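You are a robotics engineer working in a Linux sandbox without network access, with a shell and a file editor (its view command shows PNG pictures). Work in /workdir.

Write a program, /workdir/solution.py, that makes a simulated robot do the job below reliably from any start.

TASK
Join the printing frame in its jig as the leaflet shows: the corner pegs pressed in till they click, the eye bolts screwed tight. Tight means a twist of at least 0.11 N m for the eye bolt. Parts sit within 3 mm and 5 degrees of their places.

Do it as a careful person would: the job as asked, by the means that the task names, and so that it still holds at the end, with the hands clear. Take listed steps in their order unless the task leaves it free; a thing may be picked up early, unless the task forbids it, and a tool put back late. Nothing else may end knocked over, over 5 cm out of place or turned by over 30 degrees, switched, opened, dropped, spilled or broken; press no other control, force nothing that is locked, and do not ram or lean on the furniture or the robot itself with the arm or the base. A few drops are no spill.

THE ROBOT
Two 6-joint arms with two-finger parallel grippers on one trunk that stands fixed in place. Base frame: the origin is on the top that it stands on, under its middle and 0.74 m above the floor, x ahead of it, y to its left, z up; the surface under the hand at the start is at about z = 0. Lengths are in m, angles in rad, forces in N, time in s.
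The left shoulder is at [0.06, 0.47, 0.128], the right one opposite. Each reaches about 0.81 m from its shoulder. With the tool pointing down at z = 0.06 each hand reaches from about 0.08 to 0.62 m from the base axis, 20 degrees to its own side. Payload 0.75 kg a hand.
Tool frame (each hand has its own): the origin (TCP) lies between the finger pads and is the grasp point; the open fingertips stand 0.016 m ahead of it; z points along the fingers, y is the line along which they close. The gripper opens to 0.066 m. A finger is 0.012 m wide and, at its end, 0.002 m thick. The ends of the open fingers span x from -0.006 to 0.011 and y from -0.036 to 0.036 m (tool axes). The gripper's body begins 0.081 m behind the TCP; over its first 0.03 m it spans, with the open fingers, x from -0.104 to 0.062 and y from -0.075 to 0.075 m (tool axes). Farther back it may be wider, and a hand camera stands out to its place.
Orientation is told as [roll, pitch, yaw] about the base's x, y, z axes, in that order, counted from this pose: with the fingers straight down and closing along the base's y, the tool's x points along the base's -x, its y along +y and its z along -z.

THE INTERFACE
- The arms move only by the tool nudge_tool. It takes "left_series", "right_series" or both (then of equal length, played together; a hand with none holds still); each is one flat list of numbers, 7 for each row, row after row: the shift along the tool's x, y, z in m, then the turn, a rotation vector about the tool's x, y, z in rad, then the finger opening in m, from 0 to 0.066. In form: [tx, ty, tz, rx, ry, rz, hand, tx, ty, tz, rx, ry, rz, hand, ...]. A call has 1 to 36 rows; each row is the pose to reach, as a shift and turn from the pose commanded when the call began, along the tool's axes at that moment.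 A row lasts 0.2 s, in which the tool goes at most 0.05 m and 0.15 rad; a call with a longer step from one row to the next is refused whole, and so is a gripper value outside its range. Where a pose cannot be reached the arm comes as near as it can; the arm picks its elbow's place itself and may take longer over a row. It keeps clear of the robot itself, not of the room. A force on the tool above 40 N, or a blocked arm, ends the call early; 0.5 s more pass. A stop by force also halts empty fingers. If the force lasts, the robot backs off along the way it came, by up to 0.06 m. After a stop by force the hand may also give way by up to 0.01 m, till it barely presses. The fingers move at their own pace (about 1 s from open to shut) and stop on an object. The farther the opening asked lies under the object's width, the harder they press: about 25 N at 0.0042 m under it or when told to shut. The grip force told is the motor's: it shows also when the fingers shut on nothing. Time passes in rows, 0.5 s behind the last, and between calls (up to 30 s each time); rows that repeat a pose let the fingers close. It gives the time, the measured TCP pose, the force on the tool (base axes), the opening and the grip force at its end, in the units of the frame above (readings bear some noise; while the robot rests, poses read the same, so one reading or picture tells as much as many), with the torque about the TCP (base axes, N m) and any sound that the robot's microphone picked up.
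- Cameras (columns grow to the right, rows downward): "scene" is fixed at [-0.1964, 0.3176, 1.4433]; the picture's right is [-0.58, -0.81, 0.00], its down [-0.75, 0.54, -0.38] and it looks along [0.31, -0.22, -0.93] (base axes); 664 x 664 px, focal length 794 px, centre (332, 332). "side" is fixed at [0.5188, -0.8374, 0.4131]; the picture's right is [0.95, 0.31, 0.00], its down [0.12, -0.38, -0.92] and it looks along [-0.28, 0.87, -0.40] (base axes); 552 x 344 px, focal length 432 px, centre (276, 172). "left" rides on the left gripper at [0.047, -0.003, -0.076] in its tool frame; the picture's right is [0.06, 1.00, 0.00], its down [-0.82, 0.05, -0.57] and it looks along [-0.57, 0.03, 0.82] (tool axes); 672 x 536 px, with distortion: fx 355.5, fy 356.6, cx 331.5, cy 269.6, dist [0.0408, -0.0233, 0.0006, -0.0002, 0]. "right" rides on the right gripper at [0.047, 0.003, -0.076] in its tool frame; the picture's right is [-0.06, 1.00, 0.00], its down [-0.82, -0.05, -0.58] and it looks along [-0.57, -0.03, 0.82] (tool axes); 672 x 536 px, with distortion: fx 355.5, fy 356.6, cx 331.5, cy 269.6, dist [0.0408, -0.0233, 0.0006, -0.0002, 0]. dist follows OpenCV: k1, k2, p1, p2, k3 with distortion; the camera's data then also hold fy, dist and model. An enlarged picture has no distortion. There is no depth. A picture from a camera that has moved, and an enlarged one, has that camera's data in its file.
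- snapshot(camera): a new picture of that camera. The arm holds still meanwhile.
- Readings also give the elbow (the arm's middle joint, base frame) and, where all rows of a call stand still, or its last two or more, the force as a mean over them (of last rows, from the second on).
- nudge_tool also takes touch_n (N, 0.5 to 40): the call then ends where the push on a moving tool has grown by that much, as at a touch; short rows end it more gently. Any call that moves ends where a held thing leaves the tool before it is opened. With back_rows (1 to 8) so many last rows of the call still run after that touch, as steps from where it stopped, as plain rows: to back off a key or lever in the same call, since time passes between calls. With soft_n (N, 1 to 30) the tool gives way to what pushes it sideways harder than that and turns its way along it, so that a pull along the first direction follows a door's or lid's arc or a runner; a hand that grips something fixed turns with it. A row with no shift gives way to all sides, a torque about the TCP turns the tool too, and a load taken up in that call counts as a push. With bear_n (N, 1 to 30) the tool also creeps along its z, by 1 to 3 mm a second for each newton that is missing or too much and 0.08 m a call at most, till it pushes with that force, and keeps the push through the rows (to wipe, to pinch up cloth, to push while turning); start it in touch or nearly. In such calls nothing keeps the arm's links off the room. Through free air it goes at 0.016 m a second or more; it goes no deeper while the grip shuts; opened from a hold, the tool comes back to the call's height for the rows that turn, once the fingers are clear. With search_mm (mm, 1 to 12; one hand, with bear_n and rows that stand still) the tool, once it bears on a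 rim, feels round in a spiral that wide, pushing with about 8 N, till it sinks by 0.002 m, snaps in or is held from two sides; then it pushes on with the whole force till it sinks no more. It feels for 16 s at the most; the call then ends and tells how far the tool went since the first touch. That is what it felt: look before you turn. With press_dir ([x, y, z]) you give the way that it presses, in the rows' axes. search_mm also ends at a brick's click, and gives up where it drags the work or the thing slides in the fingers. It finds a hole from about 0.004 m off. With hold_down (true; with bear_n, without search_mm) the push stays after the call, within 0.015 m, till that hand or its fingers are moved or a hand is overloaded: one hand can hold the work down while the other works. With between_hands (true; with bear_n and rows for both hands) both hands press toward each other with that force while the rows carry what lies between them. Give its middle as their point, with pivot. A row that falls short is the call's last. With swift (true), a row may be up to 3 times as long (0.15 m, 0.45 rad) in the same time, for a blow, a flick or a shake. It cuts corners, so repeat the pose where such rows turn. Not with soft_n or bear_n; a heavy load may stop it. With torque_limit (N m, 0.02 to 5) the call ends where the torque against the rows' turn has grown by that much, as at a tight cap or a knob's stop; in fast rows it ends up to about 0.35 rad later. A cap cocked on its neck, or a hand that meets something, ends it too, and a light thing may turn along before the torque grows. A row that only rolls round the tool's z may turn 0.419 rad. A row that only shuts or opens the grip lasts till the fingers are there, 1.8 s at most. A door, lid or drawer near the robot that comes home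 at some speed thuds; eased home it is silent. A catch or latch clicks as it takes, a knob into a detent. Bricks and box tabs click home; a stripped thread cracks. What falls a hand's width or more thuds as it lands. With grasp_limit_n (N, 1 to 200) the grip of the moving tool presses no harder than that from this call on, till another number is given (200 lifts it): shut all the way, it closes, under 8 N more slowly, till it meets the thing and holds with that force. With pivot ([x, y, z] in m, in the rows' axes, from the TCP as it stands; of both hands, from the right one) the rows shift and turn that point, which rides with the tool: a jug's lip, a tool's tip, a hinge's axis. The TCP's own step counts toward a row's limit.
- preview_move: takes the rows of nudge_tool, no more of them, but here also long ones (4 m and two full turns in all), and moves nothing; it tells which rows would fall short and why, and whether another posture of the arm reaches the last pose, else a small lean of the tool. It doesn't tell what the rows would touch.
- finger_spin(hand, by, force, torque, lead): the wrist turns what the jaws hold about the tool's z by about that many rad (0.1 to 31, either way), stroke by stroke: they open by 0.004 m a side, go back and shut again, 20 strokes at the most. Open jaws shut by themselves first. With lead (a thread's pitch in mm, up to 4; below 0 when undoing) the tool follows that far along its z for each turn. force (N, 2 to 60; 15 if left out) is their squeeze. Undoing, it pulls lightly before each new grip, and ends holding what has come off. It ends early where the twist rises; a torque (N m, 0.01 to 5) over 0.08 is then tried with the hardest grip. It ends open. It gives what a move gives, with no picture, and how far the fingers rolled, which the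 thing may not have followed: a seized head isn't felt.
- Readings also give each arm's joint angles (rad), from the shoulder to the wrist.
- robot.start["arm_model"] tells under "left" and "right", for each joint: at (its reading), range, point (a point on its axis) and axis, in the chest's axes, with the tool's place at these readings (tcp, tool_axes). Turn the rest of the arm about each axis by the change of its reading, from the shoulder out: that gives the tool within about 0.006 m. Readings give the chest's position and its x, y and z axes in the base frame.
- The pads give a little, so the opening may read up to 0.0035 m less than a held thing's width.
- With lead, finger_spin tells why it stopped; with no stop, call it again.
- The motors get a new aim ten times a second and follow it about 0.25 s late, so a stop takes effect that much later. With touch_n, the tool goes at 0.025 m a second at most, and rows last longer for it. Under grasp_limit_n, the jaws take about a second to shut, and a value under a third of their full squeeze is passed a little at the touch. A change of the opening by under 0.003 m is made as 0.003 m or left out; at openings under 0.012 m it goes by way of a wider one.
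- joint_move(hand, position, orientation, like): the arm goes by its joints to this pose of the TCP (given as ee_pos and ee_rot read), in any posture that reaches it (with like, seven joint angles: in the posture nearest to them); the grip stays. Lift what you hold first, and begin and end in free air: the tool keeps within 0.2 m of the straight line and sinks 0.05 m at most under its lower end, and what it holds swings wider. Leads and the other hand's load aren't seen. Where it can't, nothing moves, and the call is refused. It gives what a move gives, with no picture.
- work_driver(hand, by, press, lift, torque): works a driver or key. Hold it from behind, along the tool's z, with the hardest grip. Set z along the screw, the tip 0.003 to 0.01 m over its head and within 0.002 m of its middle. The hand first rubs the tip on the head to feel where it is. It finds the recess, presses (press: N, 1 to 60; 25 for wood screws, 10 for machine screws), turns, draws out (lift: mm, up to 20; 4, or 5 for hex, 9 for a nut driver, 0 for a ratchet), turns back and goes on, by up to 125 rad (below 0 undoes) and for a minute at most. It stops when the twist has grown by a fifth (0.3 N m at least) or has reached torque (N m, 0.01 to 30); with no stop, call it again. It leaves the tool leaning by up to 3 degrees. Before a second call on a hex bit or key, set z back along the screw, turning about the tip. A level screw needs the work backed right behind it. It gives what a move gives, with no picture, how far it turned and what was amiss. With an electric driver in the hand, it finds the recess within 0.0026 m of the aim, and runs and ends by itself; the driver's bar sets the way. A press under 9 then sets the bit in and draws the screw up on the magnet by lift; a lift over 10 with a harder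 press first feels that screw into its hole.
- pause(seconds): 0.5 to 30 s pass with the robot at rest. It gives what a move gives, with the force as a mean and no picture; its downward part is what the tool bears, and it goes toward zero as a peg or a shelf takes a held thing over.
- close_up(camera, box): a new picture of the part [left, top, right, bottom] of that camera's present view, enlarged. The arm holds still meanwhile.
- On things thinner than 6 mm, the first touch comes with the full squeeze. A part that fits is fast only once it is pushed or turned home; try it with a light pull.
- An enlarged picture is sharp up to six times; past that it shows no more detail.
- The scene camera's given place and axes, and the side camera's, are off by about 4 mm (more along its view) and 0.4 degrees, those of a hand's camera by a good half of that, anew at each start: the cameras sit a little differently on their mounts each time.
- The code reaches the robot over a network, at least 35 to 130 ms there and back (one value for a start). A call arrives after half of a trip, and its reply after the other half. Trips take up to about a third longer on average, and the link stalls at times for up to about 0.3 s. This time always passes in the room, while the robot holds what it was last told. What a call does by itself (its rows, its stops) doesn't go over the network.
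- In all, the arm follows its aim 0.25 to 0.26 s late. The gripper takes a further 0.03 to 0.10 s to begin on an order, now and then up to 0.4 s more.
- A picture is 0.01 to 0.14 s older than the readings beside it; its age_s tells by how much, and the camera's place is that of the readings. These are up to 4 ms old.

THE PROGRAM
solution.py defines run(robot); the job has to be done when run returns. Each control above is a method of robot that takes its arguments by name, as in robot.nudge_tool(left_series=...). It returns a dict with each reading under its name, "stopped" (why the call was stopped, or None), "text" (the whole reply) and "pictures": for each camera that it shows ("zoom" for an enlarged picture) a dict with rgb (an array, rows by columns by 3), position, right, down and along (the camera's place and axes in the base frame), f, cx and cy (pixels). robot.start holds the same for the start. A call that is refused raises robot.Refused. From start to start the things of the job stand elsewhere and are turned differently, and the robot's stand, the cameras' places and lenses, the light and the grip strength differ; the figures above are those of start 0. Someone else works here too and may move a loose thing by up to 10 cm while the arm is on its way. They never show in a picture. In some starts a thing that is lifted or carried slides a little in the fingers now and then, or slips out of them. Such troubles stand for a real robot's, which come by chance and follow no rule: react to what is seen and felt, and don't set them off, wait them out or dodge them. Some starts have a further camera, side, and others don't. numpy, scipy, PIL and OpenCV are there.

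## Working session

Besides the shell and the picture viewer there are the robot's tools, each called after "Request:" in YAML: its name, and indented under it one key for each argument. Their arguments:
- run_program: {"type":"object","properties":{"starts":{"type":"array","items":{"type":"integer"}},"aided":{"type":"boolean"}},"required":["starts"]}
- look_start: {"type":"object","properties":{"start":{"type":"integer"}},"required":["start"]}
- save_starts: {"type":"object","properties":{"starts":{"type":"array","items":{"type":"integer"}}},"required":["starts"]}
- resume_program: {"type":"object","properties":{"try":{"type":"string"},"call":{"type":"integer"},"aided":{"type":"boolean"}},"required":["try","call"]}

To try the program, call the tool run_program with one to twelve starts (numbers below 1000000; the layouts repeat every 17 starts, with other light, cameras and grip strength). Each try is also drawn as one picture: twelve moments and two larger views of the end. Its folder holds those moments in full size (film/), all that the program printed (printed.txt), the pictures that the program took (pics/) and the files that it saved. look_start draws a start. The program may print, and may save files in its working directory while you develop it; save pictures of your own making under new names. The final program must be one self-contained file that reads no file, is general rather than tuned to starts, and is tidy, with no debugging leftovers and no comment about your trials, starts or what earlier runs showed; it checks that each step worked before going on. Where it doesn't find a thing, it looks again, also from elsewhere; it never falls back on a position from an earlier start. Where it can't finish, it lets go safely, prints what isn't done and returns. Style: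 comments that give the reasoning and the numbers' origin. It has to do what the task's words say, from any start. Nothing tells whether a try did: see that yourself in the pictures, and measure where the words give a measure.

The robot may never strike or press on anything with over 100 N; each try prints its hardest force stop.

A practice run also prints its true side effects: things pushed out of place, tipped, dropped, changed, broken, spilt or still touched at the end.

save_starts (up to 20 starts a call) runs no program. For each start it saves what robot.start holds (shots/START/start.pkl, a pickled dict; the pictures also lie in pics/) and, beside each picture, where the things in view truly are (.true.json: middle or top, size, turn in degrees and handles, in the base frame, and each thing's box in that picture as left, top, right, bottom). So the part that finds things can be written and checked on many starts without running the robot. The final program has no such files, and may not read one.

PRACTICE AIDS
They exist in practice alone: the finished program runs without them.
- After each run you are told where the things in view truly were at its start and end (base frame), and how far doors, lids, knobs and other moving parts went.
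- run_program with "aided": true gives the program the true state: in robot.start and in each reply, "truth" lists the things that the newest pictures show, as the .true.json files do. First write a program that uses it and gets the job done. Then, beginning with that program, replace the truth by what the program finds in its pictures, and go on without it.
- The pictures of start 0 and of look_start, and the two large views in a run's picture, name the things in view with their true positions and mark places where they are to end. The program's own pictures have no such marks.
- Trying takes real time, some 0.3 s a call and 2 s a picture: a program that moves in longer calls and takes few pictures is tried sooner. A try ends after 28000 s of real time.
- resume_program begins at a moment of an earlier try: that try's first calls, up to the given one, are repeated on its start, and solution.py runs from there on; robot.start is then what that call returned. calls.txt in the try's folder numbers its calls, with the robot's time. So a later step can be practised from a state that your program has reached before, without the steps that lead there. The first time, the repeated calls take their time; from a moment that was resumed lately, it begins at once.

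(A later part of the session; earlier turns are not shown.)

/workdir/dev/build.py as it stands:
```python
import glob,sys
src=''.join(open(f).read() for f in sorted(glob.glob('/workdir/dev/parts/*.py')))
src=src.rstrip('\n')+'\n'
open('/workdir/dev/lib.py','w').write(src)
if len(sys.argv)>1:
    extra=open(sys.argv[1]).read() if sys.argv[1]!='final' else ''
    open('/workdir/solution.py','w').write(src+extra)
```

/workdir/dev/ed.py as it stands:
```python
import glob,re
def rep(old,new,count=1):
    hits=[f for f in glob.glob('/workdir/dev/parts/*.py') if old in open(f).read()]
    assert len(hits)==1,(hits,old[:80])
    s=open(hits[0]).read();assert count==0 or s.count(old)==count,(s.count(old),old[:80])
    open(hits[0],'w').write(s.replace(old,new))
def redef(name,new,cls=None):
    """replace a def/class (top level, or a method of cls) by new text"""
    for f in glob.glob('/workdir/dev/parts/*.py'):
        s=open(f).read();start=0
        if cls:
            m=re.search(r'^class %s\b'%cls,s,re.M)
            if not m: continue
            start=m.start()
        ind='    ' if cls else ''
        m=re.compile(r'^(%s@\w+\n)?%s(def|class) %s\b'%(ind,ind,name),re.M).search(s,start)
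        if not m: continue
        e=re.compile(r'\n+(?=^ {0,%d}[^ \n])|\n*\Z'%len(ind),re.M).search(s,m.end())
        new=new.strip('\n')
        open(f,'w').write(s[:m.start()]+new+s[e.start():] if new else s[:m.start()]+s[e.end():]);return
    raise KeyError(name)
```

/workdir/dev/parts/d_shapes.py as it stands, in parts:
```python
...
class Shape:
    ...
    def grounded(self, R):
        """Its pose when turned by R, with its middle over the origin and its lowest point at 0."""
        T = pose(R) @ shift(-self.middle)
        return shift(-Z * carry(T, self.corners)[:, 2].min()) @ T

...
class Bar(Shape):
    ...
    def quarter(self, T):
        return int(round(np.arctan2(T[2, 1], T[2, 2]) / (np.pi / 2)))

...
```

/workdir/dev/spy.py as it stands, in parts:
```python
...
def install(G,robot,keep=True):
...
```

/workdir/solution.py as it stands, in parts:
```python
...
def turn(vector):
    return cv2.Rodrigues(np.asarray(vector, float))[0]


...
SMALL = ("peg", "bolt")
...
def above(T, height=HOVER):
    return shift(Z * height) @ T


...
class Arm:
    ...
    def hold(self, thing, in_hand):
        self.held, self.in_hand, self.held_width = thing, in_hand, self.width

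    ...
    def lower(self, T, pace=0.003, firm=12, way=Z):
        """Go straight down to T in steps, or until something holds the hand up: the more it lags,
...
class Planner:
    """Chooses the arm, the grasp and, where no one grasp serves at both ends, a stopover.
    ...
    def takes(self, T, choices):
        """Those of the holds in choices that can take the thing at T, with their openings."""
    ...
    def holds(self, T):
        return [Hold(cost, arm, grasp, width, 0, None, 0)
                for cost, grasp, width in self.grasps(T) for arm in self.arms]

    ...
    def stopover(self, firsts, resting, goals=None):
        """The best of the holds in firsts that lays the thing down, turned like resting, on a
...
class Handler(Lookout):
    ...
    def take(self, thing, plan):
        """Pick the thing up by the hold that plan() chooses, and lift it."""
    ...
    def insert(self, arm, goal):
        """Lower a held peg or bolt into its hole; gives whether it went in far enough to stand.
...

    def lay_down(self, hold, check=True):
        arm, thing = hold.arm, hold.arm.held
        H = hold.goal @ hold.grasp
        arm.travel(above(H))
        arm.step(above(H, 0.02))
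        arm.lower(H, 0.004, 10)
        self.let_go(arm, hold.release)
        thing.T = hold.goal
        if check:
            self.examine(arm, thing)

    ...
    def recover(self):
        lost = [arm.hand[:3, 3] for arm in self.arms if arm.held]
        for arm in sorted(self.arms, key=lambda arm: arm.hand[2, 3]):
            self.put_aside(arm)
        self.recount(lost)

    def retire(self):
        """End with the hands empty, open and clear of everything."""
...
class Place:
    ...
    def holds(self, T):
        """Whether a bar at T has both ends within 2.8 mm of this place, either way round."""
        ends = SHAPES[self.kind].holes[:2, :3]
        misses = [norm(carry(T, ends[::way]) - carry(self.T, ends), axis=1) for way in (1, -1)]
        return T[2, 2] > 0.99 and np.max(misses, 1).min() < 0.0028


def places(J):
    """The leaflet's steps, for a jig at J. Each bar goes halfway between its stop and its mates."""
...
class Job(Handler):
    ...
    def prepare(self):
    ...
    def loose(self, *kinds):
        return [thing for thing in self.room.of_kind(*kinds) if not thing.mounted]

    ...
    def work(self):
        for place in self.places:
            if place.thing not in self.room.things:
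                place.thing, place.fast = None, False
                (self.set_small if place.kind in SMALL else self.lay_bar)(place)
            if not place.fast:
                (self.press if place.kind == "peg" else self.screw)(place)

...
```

```bash
cd /workdir/dev; cat > e_tmp.py <<'E'
from ed import *
rep('''    def lay_down(self, hold, check=True):
        arm, thing = hold.arm, hold.arm.held
''','''    def lay_down(self, hold, check=True):
        """A bar is aimed 5 mm too low, so that it stands on the bench when the fingers open:
        one that is leant over would otherwise roll back off the lower finger."""
        arm, thing = hold.arm, hold.arm.held
''')
rep('''        arm.lower(H, 0.004, 10)
''','''        arm.lower(H if thing.kind in SMALL else above(H, -0.005), firm=10)
''')
E
./py e_tmp.py
cat > x_right.py <<'E'


def run(robot):
    import sys,traceback,glob,time;sys.path.insert(0,'/workdir/dev');import spy
    st=spy.install(globals(),robot)
    rng=np.random.default_rng(int(time.time()*1000)%100000)
    f0=Job.lay_down
    def lay_down(s,hold,check=True):
        t=hold.arm.held;roll=np.arctan2(hold.goal[2,1],hold.goal[2,2]);q0=t.shape.quarter(t.T) if t.kind not in SMALL else 9
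        try: f0(s,hold,check)
        except Setback as e:
            print('LAY',t.kind,'from',q0,'roll %.2f'%roll,'->',e);raise
        if q0!=9: print('LAY',t.kind,'from',q0,'roll %.2f'%roll,'->',t.shape.quarter(t.T),'%.2f'%t.merit)
    Job.lay_down=lay_down
    job=Job(robot);job.prepare();n=0
    while n<8:
        try:
            todo=[t for t in job.loose('dark bar','short bar') if abs(t.shape.quarter(t.T))<2]
            if not todo: break
            t=todo[0];n+=1;P=Planner(job.room,job.arms,t)
            def plan():
                q=t.shape.quarter(t.T);holds=[]
                for way in ([np.sign(q)] if q else rng.permutation([1,-1])):
                    roll=q*np.pi/2+way*(0.9 if q else 1.04)
                    h=P.stopover(P.takes(t.T,P.holds(t.T)),above(t.shape.grounded(turn(X*roll)),0.001 if q else 0.002))
                    if h: return h
            job.lay_down(job.take(t,plan))
        except Setback as e:
            print('SB',e)
            try: job.recover()
            except Setback as e: print('SB2',e)
    print('--- righting')
    job.places=job.places[:4];first=True
    for _ in range(10):
        try:
            if not first: job.recover()
            first=False;job.work();print('done');break
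        except Setback as e: print('SB',e)
    job.retire()
E
./py build.py x_right.py; ./py lint.py; sed -n '/^class Shape/,/^class Bar/p' parts/d_shapes.py | head -150
```

```text
unused run
class Shape:
    """Solids, round holes in their tops as (x, y, z, radius), and whether it is all black."""
    # How far it may have slid along, and turned about, the axes of a hand that holds it.
    GRIPPED = (0.003, 0.0007, 0.003, 0.02, 0.1, 0.02)
    # The merit below which a fit is false, and that from which no other attitude need be tried.
    LEAST, SURE = 0.68, 1.0

    def __init__(self, solids, holes=(), black=False):
        self.solids, self.black = solids, black
        self.holes = np.array(holes, float).reshape(-1, 4)
        self.corners = np.vstack([solid.corners for solid in solids])
        self.middle = (self.corners.min(0) + self.corners.max(0)) / 2
        self.radius = norm(self.corners - self.middle, axis=1).max()
        spread = np.vstack([self.corners * (share, 1, 1) for share in (1, 0.8, 0.5, 0.2)])
        self.balls = np.c_[spread, np.zeros(len(spread))]  # points all over it, for collisions

    def distance(self, points):
        return np.min([solid.distance(points) for solid in self.solids], 0)

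    def edges(self, eye):
        """Visible edges; a last column is 1 where the inner side is known to be the darker."""
        rows = np.vstack([solid.edges(eye) for solid in self.solids])
        rows = np.c_[rows, np.full(len(rows), float(self.black))]
        n = circle(20)
        rows = np.vstack([rows] + [np.c_[hole[:3] + n * hole[3], np.cross(Z, n), n, np.ones(20)]
                                   for hole in self.holes])
        steps = np.r_[0, np.geomspace(0.001, 0.04, 14)]
        if self.black:  # black on black doesn't show either
            steps = np.r_[steps, -steps]
        sight = rows[:, :3] + steps[:, None, None] * unit(eye - rows[:, :3])
        return rows[self.distance(sight).min(0) > -0.0002]

    def in_sight(self, T, view):
        return view.look_at(carry(T, self.balls[None, :, :3]))[1].mean()

    def at_rest(self):
        return np.eye(4)

    def underside(self):
        grid = ground_grid((-1, -1), (1.01, 1.01), 0.1, -1).reshape(-1, 3) * (0.95, 0.85, 1)
        return np.vstack([block.middle + grid * block.half for block in self.solids])

    def grounded(self, R):
        """Its pose when turned by R, with its middle over the origin and its lowest point at 0."""
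        T = pose(R) @ shift(-self.middle)
        return shift(-Z * carry(T, self.corners)[:, 2].min()) @ T

    def likenesses(self, T):
        """Poses that a fit may have mistaken for one another."""
        return [T]

    def leans(self, T):
        """Whether it lies otherwise than on level ground."""
        return False

    def slack(self, askew):
        return LEVEL + askew * np.array([0, 0, 0.004, 0.15, 0.15, 0])

    def refit(self, start, views):
        """Like fit; but where it leans or suits poorly, it is sought in all attitudes."""
        askew = self.leans(start)
        fit = self.fit(self.fit(start, views, self.slack(askew))[0], views, self.slack(askew))
        if askew or fit[1] < self.SURE:
            other = self.find(views, start, True)
            return other if other[1] > fit[1] + 0.1 * (not askew) else fit
        return fit

    def fit_held(self, start, views, slack):
        return self.fit(start, views, slack)

    def fit(self, start, views, slack):
        """Its pose near start, a merit (1 leaves no doubt: for wood, 60 % of the edges met), and
        the share of it that is in sight."""
        T, met, sighted = fit_edges(self, start, views, slack)
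        return T, met / 0.6, sighted


class Bar(Shape):
```

Request:
run_program:
  starts: [312,330,331,332,333,334,335,336]
  aided: true

```text
start 312: the program ran to its end; ended at 1518 s after 1163 calls; force stops 1, the hardest at 47 N; side effects: none; picture: runs/049_start312/film.png
truly, at the start (base frame, m): pale long bar middle [0.303, 0.221, 0.012], turned -1.0 degrees; dark long bar middle [0.262, 0.278, 0.012], turned -2.0 degrees; short bar middle [0.178, -0.192, 0.012], turned -101.0 degrees; short bar middle [0.467, -0.266, 0.012], turned -119.0 degrees; corner peg middle [0.289, -0.43, 0.008], turned -157.0 degrees; corner peg middle [0.321, -0.171, 0.008], turned 123.0 degrees; corner peg middle [0.187, -0.267, 0.008], turned 12.0 degrees; corner peg middle [0.407, -0.165, 0.008], turned -20.0 degrees; eye bolt middle [0.446, 0.389, 0.007], turned -99.0 degrees; eye bolt middle [0.359, 0.428, 0.007], turned 46.0 degrees; frame leaflet middle [0.576, 0.114, 0.133], turned -90.0 degrees; eye bolt holder middle [0.335, 0.37, 0.012], turned -90.0 degrees; peg holder middle [0.335, -0.37, 0.015], turned -90.0 degrees
truly, at the end (base frame, m): pale long bar middle [0.259, 0.0, 0.024], turned 90.0 degrees; dark long bar middle [0.411, 0.0, 0.024], turned 90.0 degrees; short bar middle [0.334, -0.105, 0.024], turned 90.0 degrees; short bar middle [0.336, 0.105, 0.024], turned -90.0 degrees; corner peg middle [0.289, -0.43, 0.008], turned -157.0 degrees; corner peg middle [0.321, -0.171, 0.008], turned 123.0 degrees; corner peg middle [0.188, -0.338, 0.008], turned 146.0 degrees; corner peg middle [0.407, -0.165, 0.008], turned -20.0 degrees; eye bolt middle [0.446, 0.389, 0.007], turned -99.0 degrees; eye bolt middle [0.359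, 0.428, 0.007], turned 46.0 degrees; peg holder middle [0.335, -0.37, 0.015], turned -90.0 degrees; eye bolt holder middle [0.337, 0.371, 0.012], turned -91.0 degrees; lid middle [0.67, -0.61, 0.081], turned -80.0 degrees; empty brown ink tub middle [0.67, -0.61, 0.041], turned -80.0 degrees; frame leaflet middle [0.576, 0.114, 0.133], turned -90.0 degrees
LAY short bar from 0 roll 1.04 -> -1 1.21
LAY short bar from 0 roll -1.04 -> -1 1.21
LAY dark bar from 0 roll 1.04 -> a dark bar isn't where it was
SB a dark bar isn't where it was
SB a short bar isn't where it was
LAY short bar from -1 roll -2.47 -> a short bar has slipped from the fingers
SB a short bar has slipped from the fingers
LAY dark bar from 0 roll 1.04 -> a dark bar isn't where it was
SB a dark bar isn't where it was
LAY short bar from -1 roll -2.47 -> a short bar isn't where it was
SB a short bar isn't where it was
LAY short bar from 0 roll -1.04 -> a short bar isn't where it was
SB a short bar isn't where it was
--- righting
SB a short bar isn't where it was
LAY short bar from 2 roll 2.10 -> a short bar isn't where it was
SB a short bar isn't where it was
LAY short bar from 1 roll 0.67 -> 1 1.18
SB a short bar isn't where it was
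LAY short bar from 1 roll 0.67 -> a short bar isn't where it was
SB a short bar isn't where it was
done

start 330: the program ran to its end; ended at 2901 s after 5197 calls; force stops 0; side effects: none; picture: runs/049_start330/film.png
truly, at the start (base frame, m): pale long bar middle [0.225, 0.202, 0.012], turned 171.0 degrees; dark long bar middle [0.226, 0.29, 0.012], turned 170.0 degrees; short bar middle [0.134, -0.146, 0.012], turned 82.0 degrees; short bar middle [0.232, -0.254, 0.012], turned -65.0 degrees; corner peg middle [0.481, -0.197, 0.008], turned -38.0 degrees; corner peg middle [0.396, -0.324, 0.008], turned -56.0 degrees; corner peg middle [0.355, -0.452, 0.008], turned 134.0 degrees; corner peg middle [0.444, -0.312, 0.008], turned -167.0 degrees; eye bolt middle [0.411, 0.03, 0.019], turned 16.0 degrees; eye bolt middle [0.44, 0.434, 0.007], turned -57.0 degrees; frame leaflet middle [0.585, 0.102, 0.133], turned -84.0 degrees; peg holder middle [0.335, -0.37, 0.015], turned -90.0 degrees; eye bolt holder middle [0.335, 0.37, 0.012], turned -90.0 degrees
truly, at the end (base frame, m): pale long bar middle [0.225, 0.2, 0.012], turned 172.0 degrees; dark long bar middle [0.332, -0.03, 0.024], turned -90.0 degrees; short bar middle [0.127, -0.155, 0.012], turned 165.0 degrees; short bar middle [0.236, -0.239, 0.012], turned -76.0 degrees; corner peg middle [0.481, -0.197, 0.008], turned -38.0 degrees; corner peg middle [0.396, -0.324, 0.008], turned -56.0 degrees; corner peg middle [0.355, -0.452, 0.008], turned 134.0 degrees; corner peg middle [0.444, -0.312, 0.008], turned -167.0 degrees; eye bolt middle [0.41, 0.026, 0.019], turned 4.0 degrees; eye bolt middle [0.44, 0.434, 0.007], turned -57.0 degrees; peg holder middle [0.336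, -0.374, 0.015], turned -92.0 degrees; eye bolt holder middle [0.335, 0.37, 0.012], turned -90.0 degrees; lid middle [0.67, -0.61, 0.081], turned -80.0 degrees; empty brown ink tub middle [0.67, -0.61, 0.041], turned -80.0 degrees
LAY short bar from 0 roll 1.04 -> -1 1.26
LAY dark bar from 0 roll 1.04 -> a dark bar isn't where it was
SB a dark bar isn't where it was
LAY short bar from 0 roll -1.04 -> a short bar isn't where it was
SB a short bar isn't where it was
SB a short bar isn't where it was
LAY dark bar from -1 roll -2.47 -> a dark bar isn't where it was
SB a dark bar isn't where it was
LAY short bar from -1 roll -2.47 -> a short bar isn't where it was
SB a short bar isn't where it was
LAY short bar from 1 roll 2.47 -> a short bar isn't where it was
SB a short bar isn't where it was
LAY short bar from -2 roll 2.24 -> a short bar isn't where it was
SB a short bar isn't where it was
--- righting
LAY dark bar from 2 roll 2.10 -> a dark bar isn't where it was
SB a dark bar isn't where it was
LAY dark bar from -1 roll -0.67 -> a dark bar isn't where it was
SB a dark bar isn't where it was
SB a dark bar won't go into the jig
LAY dark bar from 0 roll 0.01 -> 0 1.41
SB a dark bar won't go into the jig
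LAY dark bar from 0 roll 0.01 -> 0 1.57
SB a dark bar won't go into the jig
LAY dark bar from 0 roll 0.01 -> 0 1.56
SB a dark bar won't go into the jig
LAY dark bar from 0 roll 0.01 -> 0 1.36
SB a dark bar won't go into the jig
LAY dark bar from 0 roll 0.02 -> 0 1.40
SB a dark bar won't go into the jig
LAY dark bar from 0 roll 0.00 -> 0 1.38
SB a dark bar won't go into the jig
LAY dark bar from 0 roll 0.01 -> 0 1.36
SB a dark bar won't go into the jig
LAY dark bar from 0 roll 0.01 -> 0 1.31

start 331: the program ran to its end; ended at 2195 s after 1485 calls; force stops 0; side effects: none; picture: runs/049_start331/film.png
truly, at the start (base frame, m): pale long bar middle [0.319, 0.221, 0.012], turned 4.0 degrees; dark long bar middle [0.364, 0.291, 0.012], turned -1.0 degrees; short bar middle [0.127, -0.168, 0.012], turned -127.0 degrees; short bar middle [0.439, -0.258, 0.012], turned -110.0 degrees; corner peg middle [0.496, -0.138, 0.008], turned 36.0 degrees; corner peg middle [0.203, -0.346, 0.008], turned 95.0 degrees; corner peg middle [0.406, -0.381, 0.008], turned 40.0 degrees; corner peg middle [0.422, -0.466, 0.008], turned -100.0 degrees; eye bolt middle [0.334, 0.1, 0.019], turned 86.0 degrees; eye bolt middle [0.4, 0.444, 0.007], turned 32.0 degrees; peg holder middle [0.39, -0.346, 0.015], turned -89.0 degrees; frame leaflet middle [0.634, 0.058, 0.133], turned -93.0 degrees; eye bolt holder middle [0.335, 0.37, 0.012], turned -90.0 degrees
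truly, at the end (base frame, m): pale long bar middle [0.26, 0.0, 0.024], turned 90.0 degrees; dark long bar middle [0.411, -0.001, 0.024], turned -90.0 degrees; short bar middle [0.332, 0.175, 0.012], turned 90.0 degrees; short bar middle [0.473, -0.253, 0.012], turned -75.0 degrees; corner peg middle [0.496, -0.138, 0.008], turned 36.0 degrees; corner peg middle [0.203, -0.346, 0.008], turned 95.0 degrees; corner peg middle [0.406, -0.381, 0.008], turned 40.0 degrees; corner peg middle [0.422, -0.466, 0.008], turned -100.0 degrees; eye bolt middle [0.339, 0.101, 0.019], turned 89.0 degrees; eye bolt middle [0.4, 0.444, 0.007], turned 32.0 degrees; eye bolt holder middle [0.335, 0.37, 0.012], turned -90.0 degrees; peg holder middle [0.39, -0.346, 0.015], turned -89.0 degrees; lid middle [0.67, -0.61, 0.081], turned -80.0 degrees; empty brown ink tub middle [0.67, -0.61, 0.041], turned -80.0 degrees
LAY short bar from 0 roll 1.04 -> a short bar isn't where it was
SB a short bar isn't where it was
LAY short bar from 0 roll 1.04 -> a short bar isn't where it was
SB a short bar isn't where it was
LAY dark bar from 0 roll 1.04 -> a dark bar isn't where it was
SB a dark bar isn't where it was
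LAY short bar from 1 roll 2.47 -> a short bar isn't where it was
SB a short bar isn't where it was
LAY short bar from -1 roll -2.47 -> a short bar isn't where it was
SB a short bar isn't where it was
LAY dark bar from 1 roll 2.47 -> a dark bar isn't where it was
SB a dark bar isn't where it was
--- righting
LAY dark bar from 2 roll 2.10 -> a dark bar isn't where it was
SB a dark bar isn't where it was
LAY dark bar from -1 roll -0.67 -> a dark bar isn't where it was
SB a dark bar isn't where it was
LAY short bar from 2 roll 2.10 -> a short bar isn't where it was
SB a short bar isn't where it was
LAY short bar from -2 roll -2.10 -> a short bar isn't where it was
SB a short bar isn't where it was
LAY short bar from -1 roll -0.67 -> a short bar isn't where it was
SB a short bar isn't where it was
SB a short bar isn't where it was
SB a short bar won't go into the jig
LAY short bar from 0 roll 0.02 -> 0 1.49
SB a short bar won't go into the jig
LAY short bar from 0 roll -0.03 -> 0 1.45
SB a short bar won't go into the jig
LAY short bar from 0 roll 0.00 -> 0 1.53
SB a short bar won't go into the jig
LAY short bar from 0 roll 0.03 -> 0 1.58

start 332: the program ran to its end; ended at 2013 s after 2268 calls; force stops 0; side effects: none; picture: runs/049_start332/film.png
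truly, at the start (base frame, m): pale long bar middle [0.118, 0.153, 0.012], turned -6.0 degrees; dark long bar middle [0.307, 0.26, 0.012], turned 0.0 degrees; short bar middle [0.508, -0.348, 0.012], turned 36.0 degrees; short bar middle [0.221, -0.297, 0.012], turned 169.0 degrees; corner peg middle [0.118, -0.206, 0.008], turned -72.0 degrees; corner peg middle [0.159, -0.35, 0.008], turned -136.0 degrees; corner peg middle [0.359, -0.28, 0.008], turned 0.0 degrees; corner peg middle [0.392, -0.504, 0.008], turned -31.0 degrees; eye bolt middle [0.173, 0.364, 0.007], turned -78.0 degrees; eye bolt middle [0.423, 0.048, 0.007], turned -52.0 degrees; frame leaflet middle [0.576, 0.049, 0.133], turned -94.0 degrees; eye bolt holder middle [0.285, 0.32, 0.012], turned -90.0 degrees; peg holder middle [0.285, -0.42, 0.015], turned -90.0 degrees
truly, at the end (base frame, m): pale long bar middle [0.209, -0.05, 0.024], turned 90.0 degrees; dark long bar middle [0.36, -0.049, 0.024], turned -90.0 degrees; short bar middle [0.286, -0.155, 0.024], turned 90.0 degrees; short bar middle [0.285, 0.055, 0.024], turned 90.0 degrees; corner peg middle [0.118, -0.206, 0.008], turned -72.0 degrees; corner peg middle [0.159, -0.35, 0.008], turned -136.0 degrees; corner peg middle [0.359, -0.28, 0.008], turned 0.0 degrees; corner peg middle [0.392, -0.504, 0.008], turned -31.0 degrees; eye bolt middle [0.173, 0.364, 0.007], turned -78.0 degrees; eye bolt middle [0.423, 0.048, 0.007], turned -52.0 degrees; peg holder middle [0.285, -0.42, 0.015], turned -90.0 degrees; eye bolt holder middle [0.285, 0.32, 0.012], turned -90.0 degrees; lid middle [0.62, -0.66, 0.081], turned -80.0 degrees; empty brown ink tub middle [0.62, -0.66, 0.041], turned -80.0 degrees
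LAY short bar from 0 roll -1.04 -> a short bar isn't where it was
SB a short bar isn't where it was
LAY dark bar from 0 roll -1.04 -> -1 1.23
LAY short bar from 0 roll -1.04 -> a short bar isn't where it was
SB a short bar isn't where it was
LAY short bar from -1 roll -2.47 -> a short bar isn't where it was
SB a short bar isn't where it was
LAY dark bar from -1 roll -2.47 -> a dark bar isn't where it was
SB a dark bar isn't where it was
LAY short bar from 1 roll 2.47 -> a short bar isn't where it was
SB a short bar isn't where it was
LAY short bar from 2 roll -2.24 -> a short bar isn't where it was
SB a short bar isn't where it was
LAY short bar from -2 roll 2.24 -> a short bar isn't where it was
SB a short bar isn't where it was
--- righting
LAY dark bar from -2 roll -2.10 -> -1 1.27
LAY dark bar from -1 roll -0.67 -> 0 1.15
LAY short bar from -2 roll -2.10 -> a short bar isn't where it was
SB a short bar isn't where it was
LAY short bar from 1 roll 0.67 -> a short bar isn't where it was
SB a short bar isn't where it was
LAY short bar from -2 roll -2.10 -> a short bar isn't where it was
SB a short bar isn't where it was
LAY short bar from -1 roll -0.67 -> a short bar isn't where it was
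SB a short bar isn't where it was
done

start 333: the program ran to its end; ended at 2372 s after 3159 calls; force stops 0; side effects: none; picture: runs/049_start333/film.png
truly, at the start (base frame, m): pale long bar middle [0.293, 0.232, 0.012], turned -2.0 degrees; dark long bar middle [0.157, 0.293, 0.012], turned -3.0 degrees; short bar middle [0.081, -0.258, 0.012], turned -165.0 degrees; short bar middle [0.52, -0.398, 0.012], turned 170.0 degrees; corner peg middle [0.292, -0.191, 0.008], turned -63.0 degrees; corner peg middle [0.25, -0.442, 0.008], turned 152.0 degrees; corner peg middle [0.443, -0.259, 0.008], turned -105.0 degrees; corner peg middle [0.36, -0.17, 0.008], turned -135.0 degrees; eye bolt middle [0.413, 0.161, 0.007], turned 97.0 degrees; eye bolt middle [0.191, 0.161, 0.007], turned 96.0 degrees; frame leaflet middle [0.581, 0.035, 0.133], turned -96.0 degrees; peg holder middle [0.285, -0.37, 0.015], turned -90.0 degrees; eye bolt holder middle [0.285, 0.37, 0.012], turned -90.0 degrees
truly, at the end (base frame, m): 
LAY dark bar from 0 roll 1.04 -> a dark bar isn't where it was
SB a dark bar isn't where it was
LAY short bar from 0 roll -1.04 -> a short bar isn't where it was
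SB a short bar isn't where it was
LAY short bar from 0 roll 1.04 -> a short bar isn't where it was
SB a short bar isn't where it was
LAY dark bar from 1 roll 2.47 -> a dark bar isn't where it was
SB a dark bar isn't where it was
LAY short bar from 1 roll 2.47 -> a short bar isn't where it was
SB a short bar isn't where it was
LAY short bar from -1 roll -2.47 -> a short bar isn't where it was
SB a short bar isn't where it was
LAY dark bar from -2 roll 2.24 -> a dark bar isn't where it was
SB a dark bar isn't where it was
LAY short bar from 2 roll -2.24 -> a short bar isn't where it was
SB a short bar isn't where it was
--- righting
LAY dark bar from -2 roll -2.10 -> a dark bar isn't where it was
SB a dark bar isn't where it was
LAY dark bar from -1 roll -0.67 -> a dark bar has slipped from the fingers
SB a dark bar has slipped from the fingers
LAY dark bar from -2 roll -2.10 -> a dark bar has slipped from the fingers
SB a dark bar has slipped from the fingers
LAY dark bar from -2 roll -2.10 -> a dark bar isn't where it was
SB a dark bar isn't where it was
LAY dark bar from -1 roll -0.67 -> a dark bar isn't where it was
SB a dark bar isn't where it was
SB a short bar isn't where it was
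LAY short bar from -2 roll -2.10 -> the right arm finds no clear way
SB the right arm finds no clear way
LAY short bar from -2 roll -3.13 -> -2 1.43
LAY short bar from -2 roll -2.10 -> the right arm finds no clear way
SB the right arm finds no clear way
LAY short bar from -2 roll 3.14 -> 2 1.36
LAY short bar from 2 roll 2.10 -> the right arm finds no clear way
SB the right arm finds no clear way
LAY short bar from 2 roll -3.14 -> -2 1.38
LAY short bar from -2 roll -2.10 -> the right arm finds no clear way
SB the right arm finds no clear way
LAY short bar from -2 roll -3.14 -> -2 1.31

start 334: the program ran to its end; ended at 2142 s after 1561 calls; force stops 0; side effects: none; picture: runs/049_start334/film.png
truly, at the start (base frame, m): pale long bar middle [0.376, 0.294, 0.012], turned -6.0 degrees; dark long bar middle [0.305, 0.375, 0.012], turned 0.0 degrees; short bar middle [0.149, 0.016, 0.012], turned 173.0 degrees; short bar middle [0.166, -0.276, 0.012], turned 11.0 degrees; corner peg middle [0.467, -0.227, 0.008], turned 12.0 degrees; corner peg middle [0.485, -0.292, 0.008], turned -42.0 degrees; corner peg middle [0.261, -0.101, 0.008], turned 98.0 degrees; corner peg middle [0.474, 0.033, 0.008], turned 49.0 degrees; eye bolt middle [0.325, 0.081, 0.019], turned 27.0 degrees; eye bolt middle [0.24, 0.441, 0.007], turned -134.0 degrees; peg holder middle [0.335, -0.27, 0.015], turned -90.0 degrees; frame leaflet middle [0.634, 0.077, 0.133], turned -95.0 degrees; eye bolt holder middle [0.335, 0.47, 0.012], turned -90.0 degrees
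truly, at the end (base frame, m): pale long bar middle [0.26, 0.101, 0.024], turned -90.0 degrees; dark long bar middle [0.411, 0.1, 0.024], turned 90.0 degrees; short bar middle [0.335, 0.205, 0.024], turned -90.0 degrees; short bar middle [0.336, -0.004, 0.024], turned 90.0 degrees; corner peg middle [0.467, -0.227, 0.008], turned 12.0 degrees; corner peg middle [0.485, -0.292, 0.008], turned -42.0 degrees; corner peg middle [0.261, -0.101, 0.008], turned 98.0 degrees; corner peg middle [0.474, 0.033, 0.008], turned 49.0 degrees; eye bolt middle [0.325, 0.081, 0.019], turned 27.0 degrees; eye bolt middle [0.24, 0.441, 0.007], turned -134.0 degrees; eye bolt holder middle [0.335, 0.47, 0.012], turned -90.0 degrees; peg holder middle [0.335, -0.27, 0.015], turned -90.0 degrees; lid middle [0.67, -0.51, 0.081], turned -80.0 degrees; empty brown ink tub middle [0.67, -0.51, 0.041], turned -80.0 degrees
LAY short bar from 0 roll -1.04 -> a short bar isn't where it was
SB a short bar isn't where it was
LAY short bar from 0 roll -1.04 -> a short bar isn't where it was
SB a short bar isn't where it was
LAY dark bar from 0 roll 1.04 -> a dark bar isn't where it was
SB a dark bar isn't where it was
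SB a short bar isn't where it was
LAY short bar from 1 roll 2.47 -> a short bar isn't where it was
SB a short bar isn't where it was
LAY dark bar from -1 roll -2.47 -> a dark bar isn't where it was
SB a dark bar isn't where it was
LAY short bar from -1 roll -2.47 -> a short bar isn't where it was
SB a short bar isn't where it was
LAY short bar from -2 roll 2.24 -> a short bar isn't where it was
SB a short bar isn't where it was
--- righting
LAY dark bar from 2 roll 2.10 -> a dark bar isn't where it was
SB a dark bar isn't where it was
LAY dark bar from -1 roll -0.67 -> a dark bar isn't where it was
SB a dark bar isn't where it was
LAY short bar from -2 roll -2.10 -> a short bar isn't where it was
SB a short bar isn't where it was
LAY short bar from 1 roll 0.67 -> a short bar isn't where it was
SB a short bar isn't where it was
LAY short bar from -2 roll -2.10 -> a short bar isn't where it was
SB a short bar isn't where it was
LAY short bar from -1 roll -0.67 -> a short bar isn't where it was
SB a short bar isn't where it was
done

start 335: the program ran to its end; ended at 2420 s after 1962 calls; force stops 0; side effects: none; picture: runs/049_start335/film.png
truly, at the start (base frame, m): pale long bar middle [0.328, 0.285, 0.012], turned 167.0 degrees; dark long bar middle [0.282, 0.366, 0.012], turned -1.0 degrees; short bar middle [0.345, -0.133, 0.012], turned -92.0 degrees; short bar middle [0.356, -0.232, 0.012], turned 82.0 degrees; corner peg middle [0.132, -0.239, 0.008], turned 160.0 degrees; corner peg middle [0.373, -0.36, 0.008], turned 134.0 degrees; corner peg middle [0.201, -0.274, 0.008], turned -161.0 degrees; corner peg middle [0.439, -0.035, 0.008], turned 81.0 degrees; eye bolt middle [0.232, 0.148, 0.019], turned 128.0 degrees; eye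 bolt middle [0.337, 0.509, 0.007], turned -167.0 degrees; frame leaflet middle [0.581, 0.029, 0.133], turned -91.0 degrees; peg holder middle [0.285, -0.32, 0.015], turned -90.0 degrees; eye bolt holder middle [0.273, 0.464, 0.012], turned -76.0 degrees
truly, at the end (base frame, m): pale long bar middle [0.209, 0.051, 0.024], turned 90.0 degrees; dark long bar middle [0.361, 0.049, 0.024], turned 90.0 degrees; short bar middle [0.302, 0.102, 0.024], turned 180.0 degrees; short bar middle [0.39, -0.207, 0.012], turned 133.0 degrees; corner peg middle [0.132, -0.239, 0.008], turned 160.0 degrees; corner peg middle [0.373, -0.36, 0.008], turned 134.0 degrees; corner peg middle [0.201, -0.274, 0.008], turned -161.0 degrees; corner peg middle [0.439, -0.035, 0.008], turned 81.0 degrees; eye bolt middle [0.24, 0.15, 0.019], turned 165.0 degrees; eye bolt middle [0.337, 0.509, 0.007], turned -167.0 degrees; eye bolt holder middle [0.273, 0.464, 0.012], turned -76.0 degrees; peg holder middle [0.285, -0.321, 0.015], turned -90.0 degrees; lid middle [0.62, -0.56, 0.081], turned -80.0 degrees; empty brown ink tub middle [0.62, -0.56, 0.041], turned -80.0 degrees
LAY short bar from 0 roll -1.04 -> a short bar isn't where it was
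SB a short bar isn't where it was
LAY dark bar from 0 roll -1.04 -> a dark bar isn't where it was
SB a dark bar isn't where it was
LAY short bar from 0 roll 1.04 -> a short bar isn't where it was
SB a short bar isn't where it was
LAY short bar from 0 roll 1.04 -> a short bar isn't where it was
SB a short bar isn't where it was
LAY dark bar from -1 roll -2.47 -> a dark bar isn't where it was
SB a dark bar isn't where it was
LAY short bar from 1 roll 2.47 -> a short bar isn't where it was
SB a short bar isn't where it was
LAY short bar from -1 roll -2.47 -> a short bar isn't where it was
SB a short bar isn't where it was
--- righting
LAY dark bar from -2 roll -2.10 -> a dark bar isn't where it was
SB a dark bar isn't where it was
LAY dark bar from 1 roll 0.67 -> a dark bar isn't where it was
SB a dark bar isn't where it was
LAY short bar from 2 roll 2.10 -> a short bar isn't where it was
SB a short bar isn't where it was
LAY short bar from 1 roll 0.67 -> a short bar isn't where it was
SB a short bar isn't where it was
SB a short bar won't go into the jig
LAY short bar from 0 roll 0.08 -> 0 1.53
SB a short bar won't go into the jig
LAY short bar from 0 roll 0.08 -> 0 1.52
SB a short bar won't go into the jig
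LAY short bar from 0 roll 0.08 -> 0 1.51
SB a short bar won't go into the jig
LAY short bar from 0 roll -0.08 -> 0 1.49
SB a short bar won't go into the jig
LAY short bar from 0 roll 0.09 -> 0 1.56
SB a short bar won't go into the jig
LAY short bar from 0 roll 0.09 -> 0 1.52

start 336: the program ran to its end; ended at 2328 s after 1937 calls; force stops 0; side effects: none; picture: runs/049_start336/film.png
truly, at the start (base frame, m): pale long bar middle [0.184, 0.238, 0.012], turned -2.0 degrees; dark long bar middle [0.328, 0.33, 0.012], turned -6.0 degrees; short bar middle [0.385, -0.416, 0.012], turned 97.0 degrees; short bar middle [0.484, -0.225, 0.012], turned -92.0 degrees; corner peg middle [0.227, -0.243, 0.008], turned -31.0 degrees; corner peg middle [0.156, -0.327, 0.008], turned -94.0 degrees; corner peg middle [0.271, -0.267, 0.008], turned 18.0 degrees; corner peg middle [0.279, -0.196, 0.008], turned -91.0 degrees; eye bolt middle [0.38, 0.211, 0.007], turned -75.0 degrees; eye bolt middle [0.229, 0.152, 0.019], turned -111.0 degrees; frame leaflet middle [0.559, 0.04, 0.133], turned -92.0 degrees; peg holder middle [0.285, -0.32, 0.015], turned -90.0 degrees; eye bolt holder middle [0.285, 0.42, 0.012], turned -90.0 degrees
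truly, at the end (base frame, m): 
LAY short bar from 0 roll 1.04 -> a short bar isn't where it was
SB a short bar isn't where it was
LAY short bar from 0 roll -1.04 -> a short bar isn't where it was
SB a short bar isn't where it was
LAY dark bar from 0 roll -1.04 -> -1 1.22
LAY short bar from -1 roll -2.47 -> a short bar isn't where it was
SB a short bar isn't where it was
LAY short bar from 1 roll 2.47 -> the right arm finds no clear way
SB the right arm finds no clear way
LAY short bar from 1 roll 1.57 -> 1 1.32
SB a dark bar isn't where it was
LAY short bar from 1 roll 2.47 -> a short bar isn't where it was
SB a short bar isn't where it was
LAY dark bar from -1 roll -2.47 -> a dark bar isn't where it was
SB a dark bar isn't where it was
--- righting
LAY dark bar from 2 roll 2.10 -> a dark bar isn't where it was
SB a dark bar isn't where it was
LAY dark bar from 1 roll 0.67 -> a dark bar isn't where it was
SB a dark bar isn't where it was
SB a pale bar won't go into the jig
LAY pale bar from 0 roll -0.01 -> 0 1.57
SB a pale bar won't go into the jig
LAY pale bar from 0 roll -0.00 -> 0 1.55
SB a pale bar won't go into the jig
LAY pale bar from 0 roll -0.00 -> 0 1.43
SB a pale bar won't go into the jig
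LAY pale bar from 0 roll -0.01 -> 0 1.58
SB a pale bar won't go into the jig
LAY pale bar from 0 roll 0.01 -> 0 1.28
SB a pale bar won't go into the jig
LAY pale bar from 0 roll -0.02 -> 0 1.52
SB the pale long bar has come to lie beside its place
SB the pale long bar has come to lie beside its place
```

```bash
cd /workdir; cp data/solution_v11.py solution.py; cd runs; grep -n "TEXT" 049_start312/log.txt | cut -c1-260; n=$(grep -n "TEXT.*force" 049_start312/log.txt | head -1 | cut -d: -f1); sed -n "$((n-28)),$((n+8))p" 049_start312/log.txt | cut -c1-170
```

```text
131:    TEXT#137 stops so far: 1, the hardest at 47 N stopped in row 1 (left hand): the force on the tool passed its limit at 47 N (the readings are from after the stop); the commanded pose is now the measured one
211:    TEXT#212 stops so far: 1, the hardest at 47 N stopped in row 12 (right hand): the held thing left the tool; the commanded pose is now the measured one
    innov left [ 0.1 -0.  -0.1  0.2  1.  -0.2]
  examine dark bar [-0.  0. -0. -0.  0.  0.] merit 1.63/1.63 nv 3  n 4 v 5
      #116 step l z40.0 [-0.3  0.   0.3  3.   0.1 -2.9] F [0.5 0.8 0.2] M3 w43.9 
      #117 step l z34.0 [ 0.1 -0.2  0.2  6.2  2.9 -2.5] F [-0.2 -0.4  0.4] M0 w43.9 
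      #118 step l z28.8 [-0.4  0.  -0.1 -0.5  0.6  3.9] F [ 1.1 -0.6  1.7] M2 w43.9 *
      #119 step l z23.4 [-0.4  0.1 -0.4  1.6  4.2 -0.7] F [-0.5 -0.5  1.6] M0 w43.9 *
      #120 step l z18.0 [-0.7  0.6 -0.1 -2.1 -0.1 -1.2] F [-0.2 -0.4  1.1] M3 w43.9 *
    lower left -0.1
      #121 step l z15.0 [-0.2  0.7 -0.6  3.   3.9  0.9] F [-0.6  0.8  1.3] M5 w43.9 
      #122 step l z15.0 [ 0.5 -0.6 -0.2 -1.9 -1.2  1. ] F [ 0.4 -1.4 -1.4] M-3 w43.9 
      #123 step l z15.0 [ 1.  -0.8  1.2 -5.9 -5.3  0.9] F [ 0.5 -2.  -1.3] M-2 w43.9 
      #124 step l z15.0 [ 0.5 -0.3  0.2 -1.9 -1.2  2. ] F [-0.5  1.1 -0.1] M1 w43.9 
      #125 step l z15.0 [ 0.2 -0.2  0.1  0.1 -1.1  2. ] F [ 1.2  0.6 -1.1] M6 w43.9 
    #126 grip 0.0 -> 29.2 32.8 moved [ 0.  -0.  -0.   0.1 -1.9  3. ]
      #127 step l z27.1 [-0.9  0.6 -1.   1.5  2.5 -2.8] F [-0.6  0.1 -2.9] M1 w29.2 *
      #128 step l z60.0 [ 0.2  0.8 -0.9  0.4  0.8 -0.4] F [ 0.   0.3 -2.7] M-3 w29.2 
 took left 0.03 tilts 0.00 1.04 to [267.3 304.3  14.9]
 #128 LAY_DOWN 
    #128 travel left [232.  327.1  67.5] tilt 1.04
      #130 step l z67.5 [-1.4  0.3 -1.   7.8  3.5 -0.2] F [-0.2  0.5 -0.8] M-4 w29.2 
      #131 step l z42.5 [-0.7  0.7 -1.   9.9  6.3  3.8] F [ 1.1  0.5 -0.4] M-6 w29.2 
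      #132 step l z38.9 [-0.3  0.4 -0.8  4.1  5.8  1.2] F [ 0.  -0.8 -0.3] M-3 w29.2 *
      #133 step l z36.2 [-0.   0.3 -0.5  5.8  3.5  2.2] F [-0.1  0.5  0.4] M-7 w29.2 *
      #134 step l z33.5 [ 0.   0.6 -1.1  5.6  5.7  1.3] F [-0.3 -0.4 -1. ] M-4 w29.2 *
      #135 step l z30.9 [-0.3  0.4 -0.5  5.2  2.8  1.4] F [-1.2  2.   4.6] M13 w29.2 *
      #136 step l z28.2 [-0.5  0.7  2.3 -3.5 -4.3 -2.2] F [-6.3  5.4 19.1] M45 w29.2 *
    lower left 12.9
 #136 LET_GO 
    TEXT#137 stops so far: 1, the hardest at 47 N stopped in row 1 (left hand): the force on the tool passed its limit at 47 N (the readings are from after the stop); the
    #137 grip 40.0 -> 38.1 0.2 moved [ -1.4  -1.5   5.3 -26.6  -8.  -11.9]
      #138 step l z39.6 [ 1.   0.4 -0.5  1.9 -3.   1.7] F [-0.5 -0.2 -2.3] M3 w34.3 *
      #139 step l z45.4 [ 1.  -0.1 -0.7  1.3 -3.6  1.5] F [ 0.3 -0.5 -2.3] M3 w34.3 *
      #140 step l z57.5 [ 0.5  0.4 -0.6  0.  -0.8  1.9] F [-0.5 -0.3 -2.6] M5 w34.3 *
    innov left [-0.2  0.2 -0.1 -0.2  0.5  1.6]
#142 SETBACK a dark bar isn't where it was @ dismiss < lay_down < lay_down < run < <module> < _run_code < _run_modu
  examine dark bar [0. 0. 0. 0. 0. 0.] merit 1.63/0.58 nv 0 askew n 238 v 6
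CHECKPOINT ck_2.4376.pkl [143]
```

```bash
cd /workdir/runs; for n in $(grep -n "SETBACK.*slipped" 049_start333/log.txt | cut -d: -f1); do sed -n "$((n-12)),$((n+1))p" 049_start333/log.txt | cut -c1-150; echo; done;  n=$(grep -n "SETBACK.*no clear" 049_start333/log.txt | head -1| cut -d: -f1); sed -n "$((n-5)),$((n+1))p" 049_start333/log.txt | cut -c1-150; grep -B2 "SETBACK.*no clear" 049_start333/log.txt 049_start336/log.txt | grep travel
```

```text
    lower left -0.4
      #607 step l z13.8 [ 0.2  0.4  0.3  3.5  1.1 -1.3] F [ 0.8 -0.7  1.4] M2 w38.0 
      #608 step l z13.8 [-0.2  0.5 -0.4  1.5  1.1 -1.3] F [-0.4 -0.5  0.1] M0 w38.0 
      #609 step l z13.8 [-0.2  0.9 -1.1  0.4  1.1  2.7] F [-0.1 -0.7 -0.7] M1 w38.0 
      #610 step l z13.8 [0.  0.1 0.3 1.4 1.  2.7] F [-0.2  1.9 -1.5] M1 w38.0 
    #611 grip 0.0 -> 23.1 33.2 moved [-0.1  0.   0.2 -0.  -0.   0. ]
      #612 step l z26.3 [-0.   0.8 -1.3  2.1 -0.4  1.4] F [-0.6 -0.2 -2.7] M-1 w23.1 *
      #613 step l z58.8 [ 0.4  0.1 -1.   5.7 -0.3  2.5] F [ 0.2 -0.5 -2.4] M1 w23.1 
 took left 0.023999999999999994 tilts 0.02 0.90 to [102.5 209.9  10.3]
 #613 LAY_DOWN 
    #613 travel left [110.  209.9  64.7] tilt 0.90
    TEXT#614 stopped in row 11 (left hand): the held thing left the tool; the commanded pose is now the measured one
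#614 SETBACK a dark bar has slipped from the fingers @ call < send < follow < travel < lay_down < lay_down < fetch < lay_bar 
CHECKPOINT ck_13.4330.pkl [615]

      #649 step l z28.5 [-0.  -0.5 -0.4  0.6 -1.7 -1.1] F [ 0.3 -0.7  0.9] M1 w44.6 *
      #650 step l z23.3 [ 0.1 -0.4  0.1 -1.5 -1.5 -1.3] F [-0.1 -0.3  2.5] M0 w44.6 *
      #651 step l z18.2 [ 0.5 -0.2 -0.2  0.5 -1.4 -1.4] F [ 0.3 -0.2  1.2] M0 w44.6 *
    lower left -0.2
      #652 step l z15.2 [ 0.3  0.3 -0.  -1.5 -1.2 -1.6] F [ 0.1 -0.5  1.3] M-2 w44.6 
    #653 grip 0.0 -> 29.0 32.9 moved [-0.3  0.4 -0.8  4.1  1.8  1. ]
      #654 step l z26.4 [ 0.3  0.3 -0.4  2.1 -0.4  0.4] F [-0.7  0.2 -3.6] M1 w29.0 *
      #655 step l z60.2 [-0.8 -0.8  0.3  1.9 -0.6 -0.8] F [ 0.   0.5 -1.2] M-1 w25.7 
 took left 0.030000000000000002 tilts 0.01 1.04 to [140.  207.2  27.1]
 #655 LAY_DOWN 
    #655 travel left [132.5 209.2  67.5] tilt 1.04
    TEXT#656 stopped in row 1 (left hand): the held thing left the tool; the commanded pose is now the measured one
#656 SETBACK a dark bar has slipped from the fingers @ call < send < follow < travel < lay_down < lay_down < fetch < lay_bar 
CHECKPOINT ck_14.3094.pkl [657]

      #923 step r z24.9 [ 0.3  0.6  0.1 -0.4 -1.4 -0.3] F [-0.3 -0.2 -2.1] M-1 w29.0 *
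      #924 step r z59.3 [ 0.1  0.1  0.8  1.8 -1.   3.4] F [ 0.   0.2 -1.7] M-1 w29.0 
 took right 0.030000000000000002 tilts 0.01 1.04 to [ 75.2 140.9  27.1]
 #924 LAY_DOWN 
    #924 travel right [ 71.3 147.7  67.5] tilt 1.04
#924 SETBACK the right arm finds no clear way @ route < travel < lay_down < lay_down < fetch < lay_bar < work < run < 
CHECKPOINT ck_19.7856.pkl [925]
049_start333/log.txt-    #924 travel right [ 71.3 147.7  67.5] tilt 1.04
049_start333/log.txt:#924 SETBACK the right arm finds no clear way @ route < travel < lay_down < lay_down < fetch < lay_bar < work < run < 
049_start333/log.txt-    #979 travel right [ 71.3 147.7  67.5] tilt 1.04
049_start333/log.txt:#979 SETBACK the right arm finds no clear way @ route < travel < lay_down < lay_down < fetch < lay_bar < work < run < 
049_start333/log.txt-    #1039 travel right [ 74.  157.7  67.5] tilt 1.04
049_start333/log.txt:#1039 SETBACK the right arm finds no clear way @ route < travel < lay_down < lay_down < fetch < lay_bar < work < run < 
049_start333/log.txt-    #1098 travel right [ 76.7 147.7  67.5] tilt 1.04
049_start333/log.txt:#1098 SETBACK the right arm finds no clear way @ route < travel < lay_down < lay_down < fetch < lay_bar < work < run < 
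049_start336/log.txt-    #274 travel right [ 472.7 -256.    64.7] tilt 0.92
049_start336/log.txt:#274 SETBACK the right arm finds no clear way @ route < travel < lay_down < lay_down < run < <module> < _run_code < _r
```

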